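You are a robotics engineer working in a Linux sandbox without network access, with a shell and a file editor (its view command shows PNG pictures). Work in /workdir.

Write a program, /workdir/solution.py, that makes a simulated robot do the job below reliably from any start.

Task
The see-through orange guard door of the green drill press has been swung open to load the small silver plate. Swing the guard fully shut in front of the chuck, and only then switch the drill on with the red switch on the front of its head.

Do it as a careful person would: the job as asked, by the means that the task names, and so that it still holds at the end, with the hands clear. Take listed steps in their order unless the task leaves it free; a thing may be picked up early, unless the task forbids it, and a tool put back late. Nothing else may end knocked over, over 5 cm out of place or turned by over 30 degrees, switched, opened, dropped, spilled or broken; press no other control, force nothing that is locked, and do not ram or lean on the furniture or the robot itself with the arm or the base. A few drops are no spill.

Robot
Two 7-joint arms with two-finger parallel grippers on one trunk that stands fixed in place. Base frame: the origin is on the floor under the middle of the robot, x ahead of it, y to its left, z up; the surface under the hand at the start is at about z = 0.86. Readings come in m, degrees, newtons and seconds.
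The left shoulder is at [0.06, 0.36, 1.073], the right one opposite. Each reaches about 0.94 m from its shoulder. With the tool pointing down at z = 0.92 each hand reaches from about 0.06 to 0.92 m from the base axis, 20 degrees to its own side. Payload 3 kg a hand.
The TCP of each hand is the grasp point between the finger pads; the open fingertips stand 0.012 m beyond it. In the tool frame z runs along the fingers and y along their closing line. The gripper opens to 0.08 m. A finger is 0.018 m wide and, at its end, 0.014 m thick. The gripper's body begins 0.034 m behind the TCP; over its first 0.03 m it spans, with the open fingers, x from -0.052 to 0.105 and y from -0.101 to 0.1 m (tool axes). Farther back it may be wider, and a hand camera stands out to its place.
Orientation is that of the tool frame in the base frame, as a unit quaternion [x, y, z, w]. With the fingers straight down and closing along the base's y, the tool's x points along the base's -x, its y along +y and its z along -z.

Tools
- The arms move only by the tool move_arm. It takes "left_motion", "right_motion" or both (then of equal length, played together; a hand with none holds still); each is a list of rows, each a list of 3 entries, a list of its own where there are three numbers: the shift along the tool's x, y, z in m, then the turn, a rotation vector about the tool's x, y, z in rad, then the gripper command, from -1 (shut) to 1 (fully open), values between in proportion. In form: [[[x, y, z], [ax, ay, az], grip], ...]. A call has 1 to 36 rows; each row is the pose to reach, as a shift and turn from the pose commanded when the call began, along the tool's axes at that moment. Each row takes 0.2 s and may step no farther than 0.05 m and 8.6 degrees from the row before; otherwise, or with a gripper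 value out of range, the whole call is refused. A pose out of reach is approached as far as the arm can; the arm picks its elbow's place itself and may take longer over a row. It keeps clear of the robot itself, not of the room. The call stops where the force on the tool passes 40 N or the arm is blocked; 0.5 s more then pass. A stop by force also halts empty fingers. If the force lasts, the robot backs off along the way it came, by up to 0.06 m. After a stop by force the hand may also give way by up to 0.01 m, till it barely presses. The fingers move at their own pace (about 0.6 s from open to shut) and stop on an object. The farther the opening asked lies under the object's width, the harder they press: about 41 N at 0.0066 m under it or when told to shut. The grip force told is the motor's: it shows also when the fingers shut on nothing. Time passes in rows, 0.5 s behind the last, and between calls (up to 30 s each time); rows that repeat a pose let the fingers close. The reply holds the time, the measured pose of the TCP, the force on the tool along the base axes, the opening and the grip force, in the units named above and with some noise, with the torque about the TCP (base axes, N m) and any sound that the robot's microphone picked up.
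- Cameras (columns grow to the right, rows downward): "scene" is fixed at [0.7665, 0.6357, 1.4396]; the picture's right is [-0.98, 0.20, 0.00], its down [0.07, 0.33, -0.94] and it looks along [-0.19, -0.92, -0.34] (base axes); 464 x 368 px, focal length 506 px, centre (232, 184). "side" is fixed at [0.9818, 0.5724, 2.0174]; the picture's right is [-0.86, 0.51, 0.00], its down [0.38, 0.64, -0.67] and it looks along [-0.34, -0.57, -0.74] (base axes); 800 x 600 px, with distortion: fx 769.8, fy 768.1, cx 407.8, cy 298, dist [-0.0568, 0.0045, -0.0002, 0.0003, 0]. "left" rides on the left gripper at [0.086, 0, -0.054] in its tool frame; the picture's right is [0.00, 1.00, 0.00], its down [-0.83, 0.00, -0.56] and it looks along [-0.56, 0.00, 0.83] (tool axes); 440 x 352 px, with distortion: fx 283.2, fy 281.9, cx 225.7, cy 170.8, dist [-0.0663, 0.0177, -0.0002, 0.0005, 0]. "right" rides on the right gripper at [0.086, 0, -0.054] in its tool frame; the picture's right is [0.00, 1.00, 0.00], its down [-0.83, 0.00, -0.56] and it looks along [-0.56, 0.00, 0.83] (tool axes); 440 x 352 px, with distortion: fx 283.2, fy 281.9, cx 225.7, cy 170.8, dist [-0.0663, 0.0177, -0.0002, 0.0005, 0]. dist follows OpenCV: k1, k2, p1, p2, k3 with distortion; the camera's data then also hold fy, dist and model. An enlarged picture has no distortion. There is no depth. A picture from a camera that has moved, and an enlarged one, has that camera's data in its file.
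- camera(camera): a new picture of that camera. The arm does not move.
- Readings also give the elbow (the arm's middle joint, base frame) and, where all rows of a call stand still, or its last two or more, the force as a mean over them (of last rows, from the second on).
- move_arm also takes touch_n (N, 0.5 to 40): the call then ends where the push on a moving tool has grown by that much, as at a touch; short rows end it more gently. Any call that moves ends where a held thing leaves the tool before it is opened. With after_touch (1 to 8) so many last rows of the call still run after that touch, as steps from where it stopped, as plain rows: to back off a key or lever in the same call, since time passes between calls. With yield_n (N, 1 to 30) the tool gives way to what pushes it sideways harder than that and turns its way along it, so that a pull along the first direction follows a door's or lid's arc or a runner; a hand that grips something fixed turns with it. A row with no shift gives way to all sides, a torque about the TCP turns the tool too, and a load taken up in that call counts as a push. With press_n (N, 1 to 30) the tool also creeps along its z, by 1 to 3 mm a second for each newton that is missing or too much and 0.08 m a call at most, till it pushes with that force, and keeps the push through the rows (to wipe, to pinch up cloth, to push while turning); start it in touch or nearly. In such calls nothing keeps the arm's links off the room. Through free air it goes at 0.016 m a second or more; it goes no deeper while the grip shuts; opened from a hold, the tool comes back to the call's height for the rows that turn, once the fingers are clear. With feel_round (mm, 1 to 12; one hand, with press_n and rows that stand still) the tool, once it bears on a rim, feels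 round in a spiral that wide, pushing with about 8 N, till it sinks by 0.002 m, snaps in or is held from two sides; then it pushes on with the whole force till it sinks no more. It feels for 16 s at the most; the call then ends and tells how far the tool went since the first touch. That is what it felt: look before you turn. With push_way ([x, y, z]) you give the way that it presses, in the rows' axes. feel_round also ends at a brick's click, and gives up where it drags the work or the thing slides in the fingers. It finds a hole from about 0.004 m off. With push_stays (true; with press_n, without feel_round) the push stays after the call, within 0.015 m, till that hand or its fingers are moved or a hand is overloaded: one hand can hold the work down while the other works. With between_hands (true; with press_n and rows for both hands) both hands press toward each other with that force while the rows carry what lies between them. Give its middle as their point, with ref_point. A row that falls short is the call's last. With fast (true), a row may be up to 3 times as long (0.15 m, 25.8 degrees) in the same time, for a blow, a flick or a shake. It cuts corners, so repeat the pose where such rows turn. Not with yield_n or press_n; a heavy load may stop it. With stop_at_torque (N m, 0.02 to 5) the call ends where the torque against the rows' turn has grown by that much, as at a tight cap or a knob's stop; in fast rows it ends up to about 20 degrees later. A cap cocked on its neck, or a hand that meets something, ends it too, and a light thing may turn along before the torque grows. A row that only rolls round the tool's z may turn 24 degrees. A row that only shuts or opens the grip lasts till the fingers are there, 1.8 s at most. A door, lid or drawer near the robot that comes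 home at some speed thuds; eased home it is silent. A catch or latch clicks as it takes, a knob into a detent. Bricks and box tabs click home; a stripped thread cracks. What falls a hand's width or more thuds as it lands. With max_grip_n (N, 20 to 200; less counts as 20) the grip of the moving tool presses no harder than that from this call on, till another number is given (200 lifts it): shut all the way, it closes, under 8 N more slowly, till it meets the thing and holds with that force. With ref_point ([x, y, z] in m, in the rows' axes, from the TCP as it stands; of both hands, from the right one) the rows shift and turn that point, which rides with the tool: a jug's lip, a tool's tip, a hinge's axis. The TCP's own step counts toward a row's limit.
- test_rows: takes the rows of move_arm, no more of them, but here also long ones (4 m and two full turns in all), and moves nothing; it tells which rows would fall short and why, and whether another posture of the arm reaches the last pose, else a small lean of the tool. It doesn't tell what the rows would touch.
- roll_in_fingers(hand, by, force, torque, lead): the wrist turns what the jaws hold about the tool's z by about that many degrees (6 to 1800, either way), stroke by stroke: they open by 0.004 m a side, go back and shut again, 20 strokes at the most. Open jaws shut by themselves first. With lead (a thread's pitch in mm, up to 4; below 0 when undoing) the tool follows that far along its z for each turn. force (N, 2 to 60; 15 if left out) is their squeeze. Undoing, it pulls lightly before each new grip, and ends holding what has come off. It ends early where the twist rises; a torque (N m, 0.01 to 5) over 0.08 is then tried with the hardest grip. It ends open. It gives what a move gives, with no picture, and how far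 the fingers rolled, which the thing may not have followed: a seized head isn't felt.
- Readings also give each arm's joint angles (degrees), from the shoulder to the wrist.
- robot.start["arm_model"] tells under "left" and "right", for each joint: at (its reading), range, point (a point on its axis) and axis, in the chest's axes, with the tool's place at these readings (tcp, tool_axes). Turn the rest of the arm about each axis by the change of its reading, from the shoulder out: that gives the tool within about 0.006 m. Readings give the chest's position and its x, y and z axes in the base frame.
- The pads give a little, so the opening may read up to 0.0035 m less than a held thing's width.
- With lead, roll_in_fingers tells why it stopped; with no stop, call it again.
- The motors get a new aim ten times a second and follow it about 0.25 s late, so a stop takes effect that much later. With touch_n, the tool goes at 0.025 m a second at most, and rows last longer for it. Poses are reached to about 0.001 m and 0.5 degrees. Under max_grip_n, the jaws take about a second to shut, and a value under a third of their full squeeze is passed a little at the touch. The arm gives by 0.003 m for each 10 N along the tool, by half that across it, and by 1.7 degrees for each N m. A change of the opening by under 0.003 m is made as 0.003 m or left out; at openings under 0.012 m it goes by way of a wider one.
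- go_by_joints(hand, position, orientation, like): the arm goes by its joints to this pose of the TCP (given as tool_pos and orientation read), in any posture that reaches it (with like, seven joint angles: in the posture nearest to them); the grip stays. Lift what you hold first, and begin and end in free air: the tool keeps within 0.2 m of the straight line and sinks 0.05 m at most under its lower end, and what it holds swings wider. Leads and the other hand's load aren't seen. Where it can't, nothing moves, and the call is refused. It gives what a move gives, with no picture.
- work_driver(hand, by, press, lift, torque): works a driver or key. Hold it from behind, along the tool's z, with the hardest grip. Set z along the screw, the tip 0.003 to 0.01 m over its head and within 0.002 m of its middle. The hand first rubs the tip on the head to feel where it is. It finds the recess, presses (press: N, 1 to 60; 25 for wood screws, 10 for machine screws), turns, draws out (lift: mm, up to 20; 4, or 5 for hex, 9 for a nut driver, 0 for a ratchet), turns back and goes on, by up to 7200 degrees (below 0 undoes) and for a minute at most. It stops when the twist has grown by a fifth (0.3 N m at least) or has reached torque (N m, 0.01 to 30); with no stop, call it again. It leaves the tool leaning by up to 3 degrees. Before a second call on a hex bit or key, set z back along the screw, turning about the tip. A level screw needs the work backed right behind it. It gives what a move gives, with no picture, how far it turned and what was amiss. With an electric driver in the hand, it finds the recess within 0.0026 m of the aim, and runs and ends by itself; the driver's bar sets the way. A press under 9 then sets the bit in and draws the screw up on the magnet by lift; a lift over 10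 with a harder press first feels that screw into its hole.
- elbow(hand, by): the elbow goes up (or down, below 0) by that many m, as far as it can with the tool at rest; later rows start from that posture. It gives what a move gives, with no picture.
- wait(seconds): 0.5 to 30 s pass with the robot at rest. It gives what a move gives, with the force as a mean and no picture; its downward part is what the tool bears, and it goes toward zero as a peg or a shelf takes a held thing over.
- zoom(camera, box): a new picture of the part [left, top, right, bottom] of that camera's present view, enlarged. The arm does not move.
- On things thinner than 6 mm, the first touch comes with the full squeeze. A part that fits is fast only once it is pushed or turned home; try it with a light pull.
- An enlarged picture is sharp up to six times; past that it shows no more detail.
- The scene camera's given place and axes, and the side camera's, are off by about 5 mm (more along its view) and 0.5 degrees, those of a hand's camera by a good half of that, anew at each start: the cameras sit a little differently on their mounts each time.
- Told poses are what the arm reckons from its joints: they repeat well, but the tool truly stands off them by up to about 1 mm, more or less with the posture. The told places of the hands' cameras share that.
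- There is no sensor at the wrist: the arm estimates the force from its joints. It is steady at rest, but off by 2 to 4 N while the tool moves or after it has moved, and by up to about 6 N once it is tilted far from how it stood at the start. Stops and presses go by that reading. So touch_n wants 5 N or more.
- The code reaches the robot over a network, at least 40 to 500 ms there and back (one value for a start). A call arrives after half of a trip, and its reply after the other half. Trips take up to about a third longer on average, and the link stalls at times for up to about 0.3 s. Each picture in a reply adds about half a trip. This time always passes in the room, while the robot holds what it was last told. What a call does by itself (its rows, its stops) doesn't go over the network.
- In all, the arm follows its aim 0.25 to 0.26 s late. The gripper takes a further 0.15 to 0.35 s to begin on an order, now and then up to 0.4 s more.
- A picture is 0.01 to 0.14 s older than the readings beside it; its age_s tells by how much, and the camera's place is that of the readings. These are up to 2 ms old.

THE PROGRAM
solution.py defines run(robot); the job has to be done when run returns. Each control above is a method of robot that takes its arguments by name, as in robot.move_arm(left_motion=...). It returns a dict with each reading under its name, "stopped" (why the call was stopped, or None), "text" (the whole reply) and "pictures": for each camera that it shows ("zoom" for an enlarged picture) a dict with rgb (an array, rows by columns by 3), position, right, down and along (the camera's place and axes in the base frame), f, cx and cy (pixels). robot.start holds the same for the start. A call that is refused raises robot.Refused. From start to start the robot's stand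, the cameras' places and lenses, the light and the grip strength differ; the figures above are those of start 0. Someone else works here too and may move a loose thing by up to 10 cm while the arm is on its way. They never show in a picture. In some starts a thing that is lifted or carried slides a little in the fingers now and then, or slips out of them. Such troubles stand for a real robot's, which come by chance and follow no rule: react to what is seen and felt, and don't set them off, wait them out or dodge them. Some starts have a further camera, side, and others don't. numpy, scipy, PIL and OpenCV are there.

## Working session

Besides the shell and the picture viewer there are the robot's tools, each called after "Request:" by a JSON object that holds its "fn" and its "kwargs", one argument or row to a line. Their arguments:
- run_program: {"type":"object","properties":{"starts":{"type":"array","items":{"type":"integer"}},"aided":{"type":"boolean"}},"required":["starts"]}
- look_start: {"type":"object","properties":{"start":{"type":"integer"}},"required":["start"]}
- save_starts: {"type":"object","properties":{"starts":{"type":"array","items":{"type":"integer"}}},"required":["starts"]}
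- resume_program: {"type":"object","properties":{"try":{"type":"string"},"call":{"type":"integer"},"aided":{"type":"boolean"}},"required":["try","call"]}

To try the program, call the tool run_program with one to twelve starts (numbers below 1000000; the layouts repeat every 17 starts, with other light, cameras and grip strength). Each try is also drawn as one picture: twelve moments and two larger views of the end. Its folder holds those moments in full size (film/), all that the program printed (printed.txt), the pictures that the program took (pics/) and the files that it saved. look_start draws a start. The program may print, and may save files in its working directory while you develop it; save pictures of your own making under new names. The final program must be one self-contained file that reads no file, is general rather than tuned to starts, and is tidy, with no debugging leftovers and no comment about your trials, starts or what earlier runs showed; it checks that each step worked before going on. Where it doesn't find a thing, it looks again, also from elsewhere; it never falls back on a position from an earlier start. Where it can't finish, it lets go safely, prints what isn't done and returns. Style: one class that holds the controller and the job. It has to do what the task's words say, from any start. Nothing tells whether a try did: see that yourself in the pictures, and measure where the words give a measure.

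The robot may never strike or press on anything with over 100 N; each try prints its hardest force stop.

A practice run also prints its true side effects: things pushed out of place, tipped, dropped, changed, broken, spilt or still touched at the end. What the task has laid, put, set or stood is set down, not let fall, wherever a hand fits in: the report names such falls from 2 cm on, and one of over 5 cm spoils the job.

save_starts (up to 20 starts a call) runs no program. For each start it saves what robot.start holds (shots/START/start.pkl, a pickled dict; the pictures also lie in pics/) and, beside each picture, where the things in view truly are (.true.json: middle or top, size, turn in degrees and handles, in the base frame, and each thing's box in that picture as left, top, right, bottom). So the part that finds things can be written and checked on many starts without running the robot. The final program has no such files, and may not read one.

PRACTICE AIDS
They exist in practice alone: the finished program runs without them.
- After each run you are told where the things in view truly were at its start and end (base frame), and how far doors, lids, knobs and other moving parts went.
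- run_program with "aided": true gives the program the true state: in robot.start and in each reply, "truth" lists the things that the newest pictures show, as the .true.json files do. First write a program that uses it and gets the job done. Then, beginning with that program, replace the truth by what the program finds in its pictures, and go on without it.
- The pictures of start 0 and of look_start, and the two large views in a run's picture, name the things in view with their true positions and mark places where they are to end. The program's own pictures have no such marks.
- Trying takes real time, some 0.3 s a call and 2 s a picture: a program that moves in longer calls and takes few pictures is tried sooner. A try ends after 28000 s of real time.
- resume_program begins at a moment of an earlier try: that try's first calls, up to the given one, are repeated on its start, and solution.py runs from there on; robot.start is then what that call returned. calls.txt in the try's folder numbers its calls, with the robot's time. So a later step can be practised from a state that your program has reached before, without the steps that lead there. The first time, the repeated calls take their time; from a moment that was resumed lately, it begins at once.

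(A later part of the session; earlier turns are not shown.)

Request:
{"fn": "run_program", "kwargs": {
  "starts": [100,101,102,103,104,105,106,107,108,109,110,111]
}}

```text
start 100: the program ran to its end; ended at 98 s after 54 calls; force stops 0; side effects: none; picture: runs/014_start100/film.png
truly, at the start (base frame, m): drill chuck guard middle [0.847, 0.03, 1.027], turned to 90.0 degrees (shut 0.0, open 100.0); bench drill switch middle [0.846, -0.04, 1.154], turned to -0.0 degrees (shut 0.0, open 60.0); bench drill lever middle [0.833, -0.118, 1.273], turned to -0.0 degrees (shut 0.0, open 80.0); folder clamp middle [0.583, -0.447, 1.042], turned to 0.0 degrees (shut 0.0, open 70.0); bench drill speed dial middle [0.89, -0.083, 1.241], turned to 60.0 degrees (shut 0.0, open 120.0); sheet folder lever middle [0.445, -0.401, 0.943], turned to -0.0 degrees (shut 0.0, open 90.0); drill quill middle [0.89, -0.083, 1.075], slid to -0.0 (shut -0.002, open 0.068)
truly, at the end (base frame, m): drill chuck guard middle [0.844, -0.047, 1.027], turned to 0.0 degrees (shut 0.0, open 100.0); bench drill switch middle [0.846, -0.04, 1.166], turned to 59.9 degrees (shut 0.0, open 60.0); folder clamp middle [0.583, -0.447, 1.042], turned to 0.0 degrees (shut 0.0, open 70.0); sheet folder lever middle [0.445, -0.401, 0.943], turned to -0.0 degrees (shut 0.0, open 90.0); bench drill lever middle [0.833, -0.118, 1.273], turned to -0.0 degrees (shut 0.0, open 80.0)
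truly, parts that move: drill chuck guard turns from 0 (shut) to 100 (open) degrees: 90 at the start, -0 to 90 on the way, 0 at the end; bench drill switch turns from 0 (shut) to 60 (open) degrees: -0 at the start, -0 to 59.9 on the way, 59.9 at the end; bench drill lever turns from 0 (shut) to 80 (open) degrees: -0 at the start, -0 to -0 on the way, -0 at the end; folder clamp turns from 0 (shut) to 70 (open) degrees: 0 at the start, 0 to 0 on the way, 0 at the end; bench drill speed dial turns from 0 (shut) to 120 (open) degrees: 60 at the start, 60 to 60 on the way, 60 at the end; sheet folder lever turns from 0 (shut) to 90 (open) degrees: -0 at the start, -0 to -0 on the way, -0 at the end; drill quill slides from -2 (shut) to 68 (open) mm: -0 at the start, -0 to -0 on the way, 0 at the end; drill chuck turns from 0 (shut) to 360 (open) degrees: 0 at the start, 0 to 64901.8 on the way, 64901.8 at the end
The guard is shut and the drill is on.

start 101: the program ran to its end; ended at 94 s after 54 calls; force stops 0; side effects: none; picture: runs/014_start101/film.png
truly, at the start (base frame, m): drill chuck guard middle [0.847, 0.031, 1.027], turned to 90.0 degrees (shut 0.0, open 100.0); bench drill switch middle [0.846, -0.04, 1.154], turned to -0.0 degrees (shut 0.0, open 60.0); folder clamp middle [0.583, -0.447, 1.042], turned to 0.0 degrees (shut 0.0, open 70.0); sheet folder lever middle [0.445, -0.401, 0.943], turned to -0.0 degrees (shut 0.0, open 90.0); bench drill lever middle [0.833, -0.117, 1.273], turned to -0.0 degrees (shut 0.0, open 80.0)
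truly, at the end (base frame, m): drill chuck guard middle [0.844, -0.046, 1.027], turned to 0.0 degrees (shut 0.0, open 100.0); bench drill switch middle [0.846, -0.04, 1.166], turned to 59.9 degrees (shut 0.0, open 60.0); folder clamp middle [0.583, -0.447, 1.042], turned to 0.0 degrees (shut 0.0, open 70.0); sheet folder lever middle [0.445, -0.401, 0.943], turned to -0.0 degrees (shut 0.0, open 90.0); bench drill lever middle [0.833, -0.117, 1.273], turned to -0.0 degrees (shut 0.0, open 80.0)
truly, parts that move: drill chuck guard turns from 0 (shut) to 100 (open) degrees: 90 at the start, -0 to 90 on the way, 0 at the end; bench drill switch turns from 0 (shut) to 60 (open) degrees: -0 at the start, -0 to 59.9 on the way, 59.9 at the end; folder clamp turns from 0 (shut) to 70 (open) degrees: 0 at the start, 0 to 0 on the way, 0 at the end; sheet folder lever turns from 0 (shut) to 90 (open) degrees: -0 at the start, -0 to -0 on the way, -0 at the end; bench drill lever turns from 0 (shut) to 80 (open) degrees: -0 at the start, -0 to -0 on the way, -0 at the end; bench drill speed dial turns from 0 (shut) to 120 (open) degrees: 60 at the start, 60 to 60 on the way, 60 at the end; drill quill slides from -2 (shut) to 68 (open) mm: -0 at the start, -0 to -0 on the way, 0 at the end; drill chuck turns from 0 (shut) to 360 (open) degrees: 0 at the start, 0 to 64770.2 on the way, 64770.2 at the end
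The guard is shut and the drill is on.

start 102: the program ran to its end; ended at 89 s after 54 calls; force stops 0; side effects: none; picture: runs/014_start102/film.png
truly, at the start (base frame, m): drill chuck guard middle [0.847, -0.04, 1.027], turned to 90.0 degrees (shut 0.0, open 100.0); bench drill switch middle [0.846, -0.11, 1.154], turned to -0.0 degrees (shut 0.0, open 60.0); bench drill lever middle [0.833, -0.188, 1.273], turned to -0.0 degrees (shut 0.0, open 80.0); bench drill speed dial middle [0.89, -0.154, 1.241], turned to 60.0 degrees (shut 0.0, open 120.0); folder clamp middle [0.583, -0.518, 1.042], turned to 0.0 degrees (shut 0.0, open 70.0); drill quill middle [0.89, -0.154, 1.075], slid to -0.0 (shut -0.002, open 0.068); sheet folder lever middle [0.445, -0.472, 0.943], turned to -0.0 degrees (shut 0.0, open 90.0); drill chuck middle [0.89, -0.154, 1.009], turned to 0.0 degrees (shut 0.0, open 360.0)
truly, at the end (base frame, m): drill chuck guard middle [0.844, -0.117, 1.027], turned to 0.0 degrees (shut 0.0, open 100.0); bench drill switch middle [0.846, -0.11, 1.166], turned to 59.9 degrees (shut 0.0, open 60.0); folder clamp middle [0.583, -0.518, 1.042], turned to 0.0 degrees (shut 0.0, open 70.0); sheet folder lever middle [0.445, -0.472, 0.943], turned to -0.0 degrees (shut 0.0, open 90.0); bench drill lever middle [0.833, -0.188, 1.273], turned to -0.0 degrees (shut 0.0, open 80.0)
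truly, parts that move: drill chuck guard turns from 0 (shut) to 100 (open) degrees: 90 at the start, -0 to 90 on the way, 0 at the end; bench drill switch turns from 0 (shut) to 60 (open) degrees: -0 at the start, -0 to 59.9 on the way, 59.9 at the end; bench drill lever turns from 0 (shut) to 80 (open) degrees: -0 at the start, -0 to -0 on the way, -0 at the end; bench drill speed dial turns from 0 (shut) to 120 (open) degrees: 60 at the start, 60 to 60 on the way, 60 at the end; folder clamp turns from 0 (shut) to 70 (open) degrees: 0 at the start, 0 to 0 on the way, 0 at the end; drill quill slides from -2 (shut) to 68 (open) mm: -0 at the start, -0 to -0 on the way, 0 at the end; sheet folder lever turns from 0 (shut) to 90 (open) degrees: -0 at the start, -0 to -0 on the way, -0 at the end; drill chuck turns from 0 (shut) to 360 (open) degrees: 0 at the start, 0 to 59966 on the way, 59966 at the end
The guard is shut and the drill is on.

start 103: the program ran to its end; ended at 96 s after 54 calls; force stops 0; side effects: none; picture: runs/014_start103/film.png
truly, at the start (base frame, m): drill chuck guard middle [0.882, -0.005, 1.027], turned to 90.0 degrees (shut 0.0, open 100.0); bench drill switch middle [0.881, -0.075, 1.154], turned to -0.0 degrees (shut 0.0, open 60.0); bench drill lever middle [0.869, -0.153, 1.273], turned to -0.0 degrees (shut 0.0, open 80.0); folder clamp middle [0.618, -0.483, 1.042], turned to 0.0 degrees (shut 0.0, open 70.0); sheet folder lever middle [0.48, -0.437, 0.943], turned to -0.0 degrees (shut 0.0, open 90.0); bench drill speed dial middle [0.925, -0.119, 1.241], turned to 60.0 degrees (shut 0.0, open 120.0)
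truly, at the end (base frame, m): drill chuck guard middle [0.879, -0.082, 1.027], turned to 0.0 degrees (shut 0.0, open 100.0); bench drill switch middle [0.881, -0.075, 1.166], turned to 59.8 degrees (shut 0.0, open 60.0); folder clamp middle [0.618, -0.483, 1.042], turned to 0.0 degrees (shut 0.0, open 70.0); sheet folder lever middle [0.48, -0.437, 0.943], turned to -0.0 degrees (shut 0.0, open 90.0)
truly, parts that move: drill chuck guard turns from 0 (shut) to 100 (open) degrees: 90 at the start, -0 to 90 on the way, 0 at the end; bench drill switch turns from 0 (shut) to 60 (open) degrees: -0 at the start, -0 to 59.8 on the way, 59.8 at the end; bench drill lever turns from 0 (shut) to 80 (open) degrees: -0 at the start, -0 to -0 on the way, -0 at the end; folder clamp turns from 0 (shut) to 70 (open) degrees: 0 at the start, 0 to 0 on the way, 0 at the end; sheet folder lever turns from 0 (shut) to 90 (open) degrees: -0 at the start, -0 to -0 on the way, -0 at the end; bench drill speed dial turns from 0 (shut) to 120 (open) degrees: 60 at the start, 60 to 60 on the way, 60 at the end; drill quill slides from -2 (shut) to 68 (open) mm: -0 at the start, -0 to -0 on the way, 0 at the end; drill chuck turns from 0 (shut) to 360 (open) degrees: 0 at the start, 0 to 67007.8 on the way, 67007.8 at the end
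The guard is shut and the drill is on.

start 104: the program ran to its end; ended at 92 s after 54 calls; force stops 0; side effects: none; picture: runs/014_start104/film.png
truly, at the start (base frame, m): drill chuck guard middle [0.847, 0.031, 1.027], turned to 90.0 degrees (shut 0.0, open 100.0); bench drill switch middle [0.846, -0.04, 1.154], turned to -0.0 degrees (shut 0.0, open 60.0); folder clamp middle [0.583, -0.447, 1.042], turned to 0.0 degrees (shut 0.0, open 70.0); bench drill lever middle [0.833, -0.117, 1.273], turned to -0.0 degrees (shut 0.0, open 80.0); sheet folder lever middle [0.445, -0.401, 0.943], turned to -0.0 degrees (shut 0.0, open 90.0); bench drill speed dial middle [0.89, -0.083, 1.241], turned to 60.0 degrees (shut 0.0, open 120.0)
truly, at the end (base frame, m): drill chuck guard middle [0.844, -0.046, 1.027], turned to 0.0 degrees (shut 0.0, open 100.0); bench drill switch middle [0.846, -0.04, 1.166], turned to 59.9 degrees (shut 0.0, open 60.0); folder clamp middle [0.583, -0.447, 1.042], turned to 0.0 degrees (shut 0.0, open 70.0); sheet folder lever middle [0.445, -0.401, 0.943], turned to -0.0 degrees (shut 0.0, open 90.0); bench drill lever middle [0.833, -0.117, 1.273], turned to -0.0 degrees (shut 0.0, open 80.0)
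truly, parts that move: drill chuck guard turns from 0 (shut) to 100 (open) degrees: 90 at the start, -0 to 90 on the way, 0 at the end; bench drill switch turns from 0 (shut) to 60 (open) degrees: -0 at the start, -0 to 59.9 on the way, 59.9 at the end; folder clamp turns from 0 (shut) to 70 (open) degrees: 0 at the start, 0 to 0 on the way, 0 at the end; bench drill lever turns from 0 (shut) to 80 (open) degrees: -0 at the start, -0 to -0 on the way, -0 at the end; sheet folder lever turns from 0 (shut) to 90 (open) degrees: -0 at the start, -0 to -0 on the way, -0 at the end; bench drill speed dial turns from 0 (shut) to 120 (open) degrees: 60 at the start, 60 to 60 on the way, 60 at the end; drill quill slides from -2 (shut) to 68 (open) mm: -0 at the start, -0 to -0 on the way, 0 at the end; drill chuck turns from 0 (shut) to 360 (open) degrees: 0 at the start, 0 to 66678.7 on the way, 66678.7 at the end
The guard is shut and the drill is on.

start 105: the program ran to its end; ended at 100 s after 54 calls; force stops 0; side effects: none; picture: runs/014_start105/film.png
truly, at the start (base frame, m): drill chuck guard middle [0.847, -0.04, 1.027], turned to 90.0 degrees (shut 0.0, open 100.0); bench drill switch middle [0.846, -0.11, 1.154], turned to -0.0 degrees (shut 0.0, open 60.0); folder clamp middle [0.583, -0.518, 1.042], turned to 0.0 degrees (shut 0.0, open 70.0); bench drill lever middle [0.833, -0.188, 1.273], turned to -0.0 degrees (shut 0.0, open 80.0); sheet folder lever middle [0.445, -0.472, 0.943], turned to -0.0 degrees (shut 0.0, open 90.0); bench drill speed dial middle [0.89, -0.154, 1.241], turned to 60.0 degrees (shut 0.0, open 120.0)
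truly, at the end (base frame, m): drill chuck guard middle [0.844, -0.117, 1.027], turned to 0.0 degrees (shut 0.0, open 100.0); bench drill switch middle [0.846, -0.11, 1.166], turned to 59.9 degrees (shut 0.0, open 60.0); folder clamp middle [0.583, -0.518, 1.042], turned to 0.0 degrees (shut 0.0, open 70.0); sheet folder lever middle [0.445, -0.472, 0.943], turned to -0.0 degrees (shut 0.0, open 90.0); bench drill lever middle [0.833, -0.188, 1.273], turned to -0.0 degrees (shut 0.0, open 80.0)
truly, parts that move: drill chuck guard turns from 0 (shut) to 100 (open) degrees: 90 at the start, -0 to 90 on the way, 0 at the end; bench drill switch turns from 0 (shut) to 60 (open) degrees: -0 at the start, -0 to 59.9 on the way, 59.9 at the end; folder clamp turns from 0 (shut) to 70 (open) degrees: 0 at the start, 0 to 0 on the way, 0 at the end; bench drill lever turns from 0 (shut) to 80 (open) degrees: -0 at the start, -0 to -0 on the way, -0 at the end; sheet folder lever turns from 0 (shut) to 90 (open) degrees: -0 at the start, -0 to -0 on the way, -0 at the end; bench drill speed dial turns from 0 (shut) to 120 (open) degrees: 60 at the start, 60 to 60 on the way, 60 at the end; drill quill slides from -2 (shut) to 68 (open) mm: -0 at the start, -0 to -0 on the way, 0 at the end; drill chuck turns from 0 (shut) to 360 (open) degrees: 0 at the start, 0 to 71022.2 on the way, 71022.2 at the end
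The guard is shut and the drill is on.

start 106: the program ran to its end; ended at 101 s after 54 calls; force stops 0; side effects: none; picture: runs/014_start106/film.png
truly, at the start (base frame, m): drill chuck guard middle [0.882, -0.005, 1.027], turned to 90.0 degrees (shut 0.0, open 100.0); bench drill switch middle [0.881, -0.075, 1.154], turned to -0.0 degrees (shut 0.0, open 60.0); bench drill lever middle [0.869, -0.153, 1.273], turned to -0.0 degrees (shut 0.0, open 80.0)
truly, at the end (base frame, m): drill chuck guard middle [0.879, -0.082, 1.027], turned to 0.0 degrees (shut 0.0, open 100.0); bench drill switch middle [0.881, -0.075, 1.166], turned to 60.0 degrees (shut 0.0, open 60.0); folder clamp middle [0.618, -0.483, 1.042], turned to 0.0 degrees (shut 0.0, open 70.0); sheet folder lever middle [0.48, -0.437, 0.943], turned to -0.0 degrees (shut 0.0, open 90.0)
truly, parts that move: drill chuck guard turns from 0 (shut) to 100 (open) degrees: 90 at the start, -0 to 90 on the way, 0 at the end; bench drill switch turns from 0 (shut) to 60 (open) degrees: -0 at the start, -0 to 60 on the way, 60 at the end; bench drill lever turns from 0 (shut) to 80 (open) degrees: -0 at the start, -0 to -0 on the way, -0 at the end; folder clamp turns from 0 (shut) to 70 (open) degrees: 0 at the start, 0 to 0 on the way, 0 at the end; sheet folder lever turns from 0 (shut) to 90 (open) degrees: -0 at the start, -0 to -0 on the way, -0 at the end; bench drill speed dial turns from 0 (shut) to 120 (open) degrees: 60 at the start, 60 to 60 on the way, 60 at the end; drill quill slides from -2 (shut) to 68 (open) mm: -0 at the start, -0 to -0 on the way, 0 at the end; drill chuck turns from 0 (shut) to 360 (open) degrees: 0 at the start, 0 to 71614.5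 on the way, 71614.5 at the end
The guard is shut and the drill is on.

start 107: the program ran to its end; ended at 99 s after 54 calls; force stops 0; side effects: none; picture: runs/014_start107/film.png
truly, at the start (base frame, m): drill chuck guard middle [0.847, 0.03, 1.027], turned to 90.0 degrees (shut 0.0, open 100.0); bench drill switch middle [0.846, -0.04, 1.154], turned to -0.0 degrees (shut 0.0, open 60.0); bench drill lever middle [0.833, -0.118, 1.273], turned to -0.0 degrees (shut 0.0, open 80.0); folder clamp middle [0.583, -0.447, 1.042], turned to 0.0 degrees (shut 0.0, open 70.0); bench drill speed dial middle [0.89, -0.083, 1.241], turned to 60.0 degrees (shut 0.0, open 120.0); sheet folder lever middle [0.445, -0.401, 0.943], turned to -0.0 degrees (shut 0.0, open 90.0); drill quill middle [0.89, -0.083, 1.075], slid to -0.0 (shut -0.002, open 0.068)
truly, at the end (base frame, m): drill chuck guard middle [0.844, -0.047, 1.027], turned to 0.0 degrees (shut 0.0, open 100.0); bench drill switch middle [0.846, -0.04, 1.166], turned to 59.9 degrees (shut 0.0, open 60.0); folder clamp middle [0.583, -0.447, 1.042], turned to 0.0 degrees (shut 0.0, open 70.0); sheet folder lever middle [0.445, -0.401, 0.943], turned to -0.0 degrees (shut 0.0, open 90.0); bench drill lever middle [0.833, -0.118, 1.273], turned to -0.0 degrees (shut 0.0, open 80.0)
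truly, parts that move: drill chuck guard turns from 0 (shut) to 100 (open) degrees: 90 at the start, -0 to 90 on the way, 0 at the end; bench drill switch turns from 0 (shut) to 60 (open) degrees: -0 at the start, -0 to 59.9 on the way, 59.9 at the end; bench drill lever turns from 0 (shut) to 80 (open) degrees: -0 at the start, -0 to -0 on the way, -0 at the end; folder clamp turns from 0 (shut) to 70 (open) degrees: 0 at the start, 0 to 0 on the way, 0 at the end; bench drill speed dial turns from 0 (shut) to 120 (open) degrees: 60 at the start, 60 to 60 on the way, 60 at the end; sheet folder lever turns from 0 (shut) to 90 (open) degrees: -0 at the start, -0 to -0 on the way, -0 at the end; drill quill slides from -2 (shut) to 68 (open) mm: -0 at the start, -0 to -0 on the way, 0 at the end; drill chuck turns from 0 (shut) to 360 (open) degrees: 0 at the start, 0 to 69706 on the way, 69706 at the end
The guard is shut and the drill is on.

start 108: the program ran to its end; ended at 85 s after 54 calls; force stops 0; side effects: none; picture: runs/014_start108/film.png
truly, at the start (base frame, m): drill chuck guard middle [0.847, -0.04, 1.027], turned to 90.0 degrees (shut 0.0, open 100.0); bench drill switch middle [0.846, -0.111, 1.154], turned to -0.0 degrees (shut 0.0, open 60.0); bench drill lever middle [0.833, -0.188, 1.273], turned to -0.0 degrees (shut 0.0, open 80.0); folder clamp middle [0.583, -0.518, 1.042], turned to 0.0 degrees (shut 0.0, open 70.0); bench drill speed dial middle [0.89, -0.154, 1.241], turned to 60.0 degrees (shut 0.0, open 120.0); sheet folder lever middle [0.445, -0.472, 0.943], turned to -0.0 degrees (shut 0.0, open 90.0); drill quill middle [0.89, -0.154, 1.075], slid to -0.0 (shut -0.002, open 0.068)
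truly, at the end (base frame, m): drill chuck guard middle [0.844, -0.117, 1.027], turned to 0.0 degrees (shut 0.0, open 100.0); bench drill switch middle [0.846, -0.111, 1.166], turned to 59.9 degrees (shut 0.0, open 60.0); folder clamp middle [0.583, -0.518, 1.042], turned to 0.0 degrees (shut 0.0, open 70.0); sheet folder lever middle [0.445, -0.472, 0.943], turned to -0.0 degrees (shut 0.0, open 90.0); bench drill lever middle [0.833, -0.188, 1.273], turned to -0.0 degrees (shut 0.0, open 80.0)
truly, parts that move: drill chuck guard turns from 0 (shut) to 100 (open) degrees: 90 at the start, -0 to 90 on the way, 0 at the end; bench drill switch turns from 0 (shut) to 60 (open) degrees: -0 at the start, -0 to 59.9 on the way, 59.9 at the end; bench drill lever turns from 0 (shut) to 80 (open) degrees: -0 at the start, -0 to -0 on the way, -0 at the end; folder clamp turns from 0 (shut) to 70 (open) degrees: 0 at the start, 0 to 0 on the way, 0 at the end; bench drill speed dial turns from 0 (shut) to 120 (open) degrees: 60 at the start, 60 to 60 on the way, 60 at the end; sheet folder lever turns from 0 (shut) to 90 (open) degrees: -0 at the start, -0 to -0 on the way, -0 at the end; drill quill slides from -2 (shut) to 68 (open) mm: -0 at the start, -0 to -0 on the way, 0 at the end; drill chuck turns from 0 (shut) to 360 (open) degrees: 0 at the start, 0 to 57728.4 on the way, 57728.4 at the end
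The guard is shut and the drill is on.

start 109: the program ran to its end; ended at 97 s after 54 calls; force stops 0; side effects: none; picture: runs/014_start109/film.png
truly, at the start (base frame, m): drill chuck guard middle [0.882, -0.005, 1.027], turned to 90.0 degrees (shut 0.0, open 100.0); bench drill switch middle [0.881, -0.075, 1.154], turned to -0.0 degrees (shut 0.0, open 60.0); bench drill lever middle [0.869, -0.153, 1.273], turned to -0.0 degrees (shut 0.0, open 80.0); bench drill speed dial middle [0.925, -0.119, 1.241], turned to 60.0 degrees (shut 0.0, open 120.0); folder clamp middle [0.618, -0.483, 1.042], turned to 0.0 degrees (shut 0.0, open 70.0)
truly, at the end (base frame, m): drill chuck guard middle [0.879, -0.082, 1.027], turned to 0.0 degrees (shut 0.0, open 100.0); bench drill switch middle [0.881, -0.075, 1.166], turned to 59.9 degrees (shut 0.0, open 60.0); folder clamp middle [0.618, -0.483, 1.042], turned to 0.0 degrees (shut 0.0, open 70.0); sheet folder lever middle [0.48, -0.437, 0.943], turned to -0.0 degrees (shut 0.0, open 90.0)
truly, parts that move: drill chuck guard turns from 0 (shut) to 100 (open) degrees: 90 at the start, -0 to 90 on the way, 0 at the end; bench drill switch turns from 0 (shut) to 60 (open) degrees: -0 at the start, -0 to 59.9 on the way, 59.9 at the end; bench drill lever turns from 0 (shut) to 80 (open) degrees: -0 at the start, -0 to -0 on the way, -0 at the end; bench drill speed dial turns from 0 (shut) to 120 (open) degrees: 60 at the start, 60 to 60 on the way, 60 at the end; folder clamp turns from 0 (shut) to 70 (open) degrees: 0 at the start, 0 to 0 on the way, 0 at the end; sheet folder lever turns from 0 (shut) to 90 (open) degrees: -0 at the start, -0 to -0 on the way, -0 at the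 end; drill quill slides from -2 (shut) to 68 (open) mm: -0 at the start, -0 to -0 on the way, 0 at the end; drill chuck turns from 0 (shut) to 360 (open) degrees: 0 at the start, 0 to 69574.4 on the way, 69574.4 at the end
The guard is shut and the drill is on.

start 110: the program ran to its end; ended at 101 s after 54 calls; force stops 0; side effects: none; picture: runs/014_start110/film.png
truly, at the start (base frame, m): drill chuck guard middle [0.847, 0.03, 1.027], turned to 90.0 degrees (shut 0.0, open 100.0); bench drill switch middle [0.846, -0.04, 1.154], turned to -0.0 degrees (shut 0.0, open 60.0); bench drill lever middle [0.833, -0.118, 1.273], turned to -0.0 degrees (shut 0.0, open 80.0); folder clamp middle [0.583, -0.447, 1.042], turned to 0.0 degrees (shut 0.0, open 70.0)
truly, at the end (base frame, m): drill chuck guard middle [0.844, -0.047, 1.027], turned to 0.0 degrees (shut 0.0, open 100.0); bench drill switch middle [0.846, -0.04, 1.166], turned to 59.8 degrees (shut 0.0, open 60.0); folder clamp middle [0.583, -0.447, 1.042], turned to 0.0 degrees (shut 0.0, open 70.0); sheet folder lever middle [0.445, -0.401, 0.943], turned to -0.0 degrees (shut 0.0, open 90.0); bench drill lever middle [0.833, -0.118, 1.273], turned to -0.0 degrees (shut 0.0, open 80.0)
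truly, parts that move: drill chuck guard turns from 0 (shut) to 100 (open) degrees: 90 at the start, -0 to 90 on the way, 0 at the end; bench drill switch turns from 0 (shut) to 60 (open) degrees: -0 at the start, -0 to 59.8 on the way, 59.8 at the end; bench drill lever turns from 0 (shut) to 80 (open) degrees: -0 at the start, -0 to -0 on the way, -0 at the end; folder clamp turns from 0 (shut) to 70 (open) degrees: 0 at the start, 0 to 0 on the way, 0 at the end; sheet folder lever turns from 0 (shut) to 90 (open) degrees: -0 at the start, -0 to -0 on the way, -0 at the end; bench drill speed dial turns from 0 (shut) to 120 (open) degrees: 60 at the start, 60 to 60 on the way, 60 at the end; drill quill slides from -2 (shut) to 68 (open) mm: -0 at the start, -0 to -0 on the way, 0 at the end; drill chuck turns from 0 (shut) to 360 (open) degrees: 0 at the start, 0 to 70759 on the way, 70759 at the end
The guard is shut and the drill is on.

start 111: the program ran to its end; ended at 93 s after 54 calls; force stops 0; side effects: none; picture: runs/014_start111/film.png
truly, at the start (base frame, m): drill chuck guard middle [0.847, -0.04, 1.027], turned to 90.0 degrees (shut 0.0, open 100.0); bench drill switch middle [0.846, -0.111, 1.154], turned to -0.0 degrees (shut 0.0, open 60.0); bench drill lever middle [0.833, -0.188, 1.273], turned to -0.0 degrees (shut 0.0, open 80.0); folder clamp middle [0.583, -0.518, 1.042], turned to 0.0 degrees (shut 0.0, open 70.0); bench drill speed dial middle [0.89, -0.154, 1.241], turned to 60.0 degrees (shut 0.0, open 120.0); sheet folder lever middle [0.445, -0.472, 0.943], turned to -0.0 degrees (shut 0.0, open 90.0)
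truly, at the end (base frame, m): drill chuck guard middle [0.844, -0.117, 1.027], turned to 0.0 degrees (shut 0.0, open 100.0); bench drill switch middle [0.846, -0.111, 1.166], turned to 59.9 degrees (shut 0.0, open 60.0); folder clamp middle [0.583, -0.518, 1.042], turned to 0.0 degrees (shut 0.0, open 70.0); sheet folder lever middle [0.445, -0.472, 0.943], turned to -0.0 degrees (shut 0.0, open 90.0); bench drill lever middle [0.833, -0.188, 1.273], turned to -0.0 degrees (shut 0.0, open 80.0)
truly, parts that move: drill chuck guard turns from 0 (shut) to 100 (open) degrees: 90 at the start, -0 to 90 on the way, 0 at the end; bench drill switch turns from 0 (shut) to 60 (open) degrees: -0 at the start, -0 to 59.9 on the way, 59.9 at the end; bench drill lever turns from 0 (shut) to 80 (open) degrees: -0 at the start, -0 to -0 on the way, -0 at the end; folder clamp turns from 0 (shut) to 70 (open) degrees: 0 at the start, 0 to 0 on the way, 0 at the end; bench drill speed dial turns from 0 (shut) to 120 (open) degrees: 60 at the start, 60 to 60 on the way, 60 at the end; sheet folder lever turns from 0 (shut) to 90 (open) degrees: -0 at the start, -0 to -0 on the way, -0 at the end; drill quill slides from -2 (shut) to 68 (open) mm: -0 at the start, -0 to -0 on the way, 0 at the end; drill chuck turns from 0 (shut) to 360 (open) degrees: 0 at the start, 0 to 62532.6 on the way, 62532.6 at the end
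The guard is shut and the drill is on.
```

View /workdir/runs/014_start109/film.png

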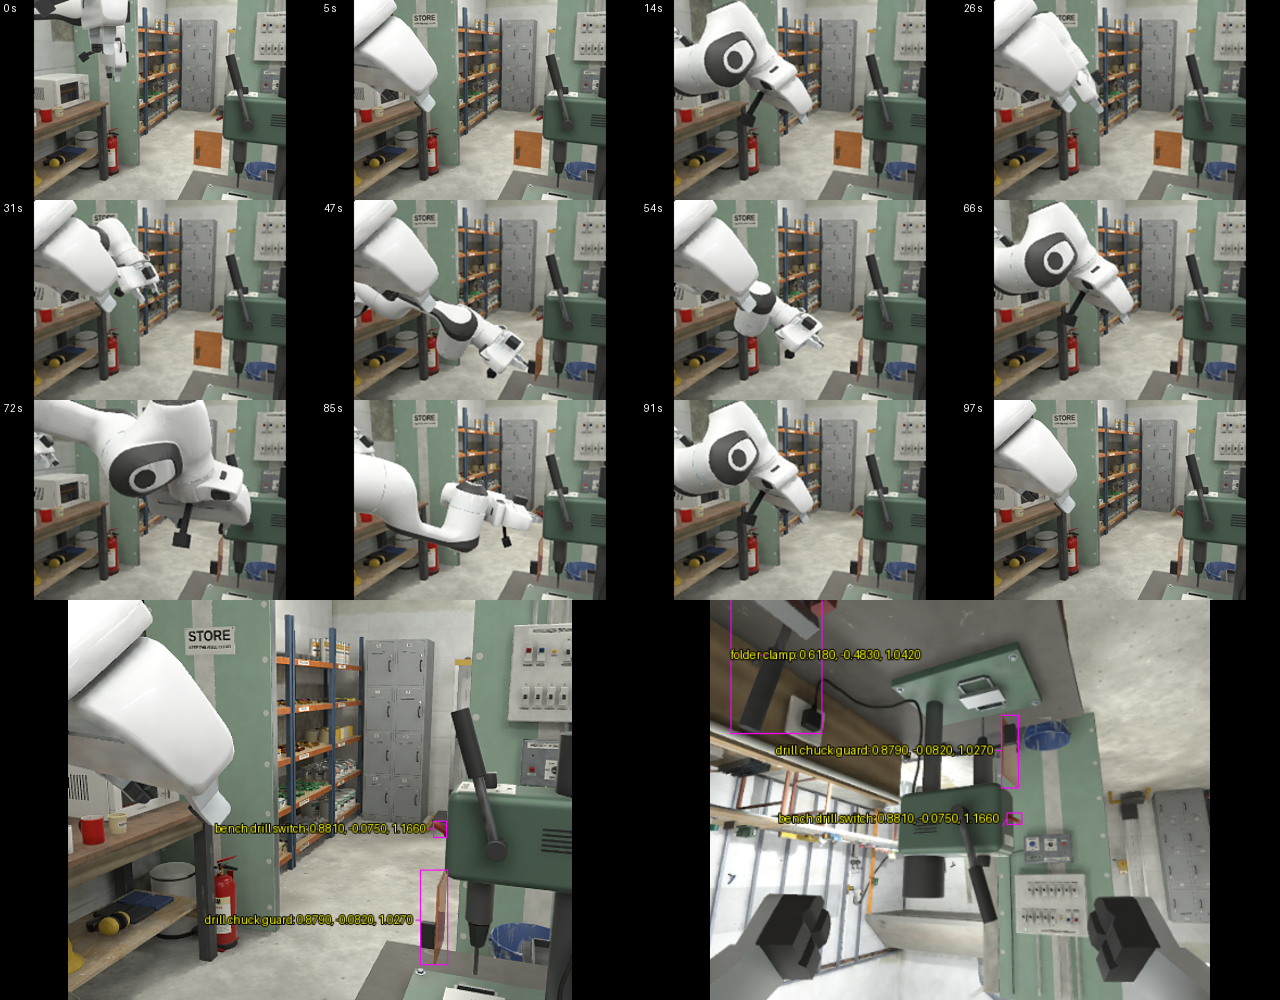

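```bash
cd /workdir && ls runs/014_start109 && cut -c1-200 runs/014_start109/calls.txt | head -70; cmp v4.py solution.py && echo same
```

```text
calls.txt
film
film.png
pics
printed.txt
solution.py
1 2.0 s move_arm
2 3.9 s move_arm
3 5.1 s wait
4 5.3 s camera
5 6.6 s wait
6 6.7 s camera
7 8.0 s wait
8 8.2 s camera
9 9.5 s wait
10 9.7 s camera
11 14.3 s move_arm
12 15.4 s wait
13 15.6 s camera
14 18.2 s move_arm
15 19.4 s wait
16 19.6 s camera
17 22.5 s move_arm
18 26.1 s move_arm
19 27.3 s wait
20 27.6 s camera
21 30.0 s move_arm
22 31.2 s wait
23 31.4 s camera
24 33.5 s test_rows
25 35.1 s move_arm
26 39.0 s move_arm
27 47.0 s move_arm
28 52.0 s move_arm
29 54.1 s move_arm
30 56.1 s move_arm
31 57.3 s wait
32 57.5 s camera
33 59.1 s move_arm
34 60.3 s wait
35 60.5 s camera
36 64.0 s move_arm
37 66.4 s move_arm
38 67.6 s wait
39 67.8 s camera
40 70.1 s move_arm
41 71.3 s wait
42 71.5 s camera
43 73.6 s test_rows
44 76.5 s move_arm
45 80.6 s move_arm
46 84.9 s move_arm
47 87.4 s move_arm
48 89.5 s move_arm
49 90.6 s wait
50 90.8 s camera
51 92.6 s move_arm
52 93.8 s wait
53 94.1 s camera
54 97.2 s move_arm
same
```

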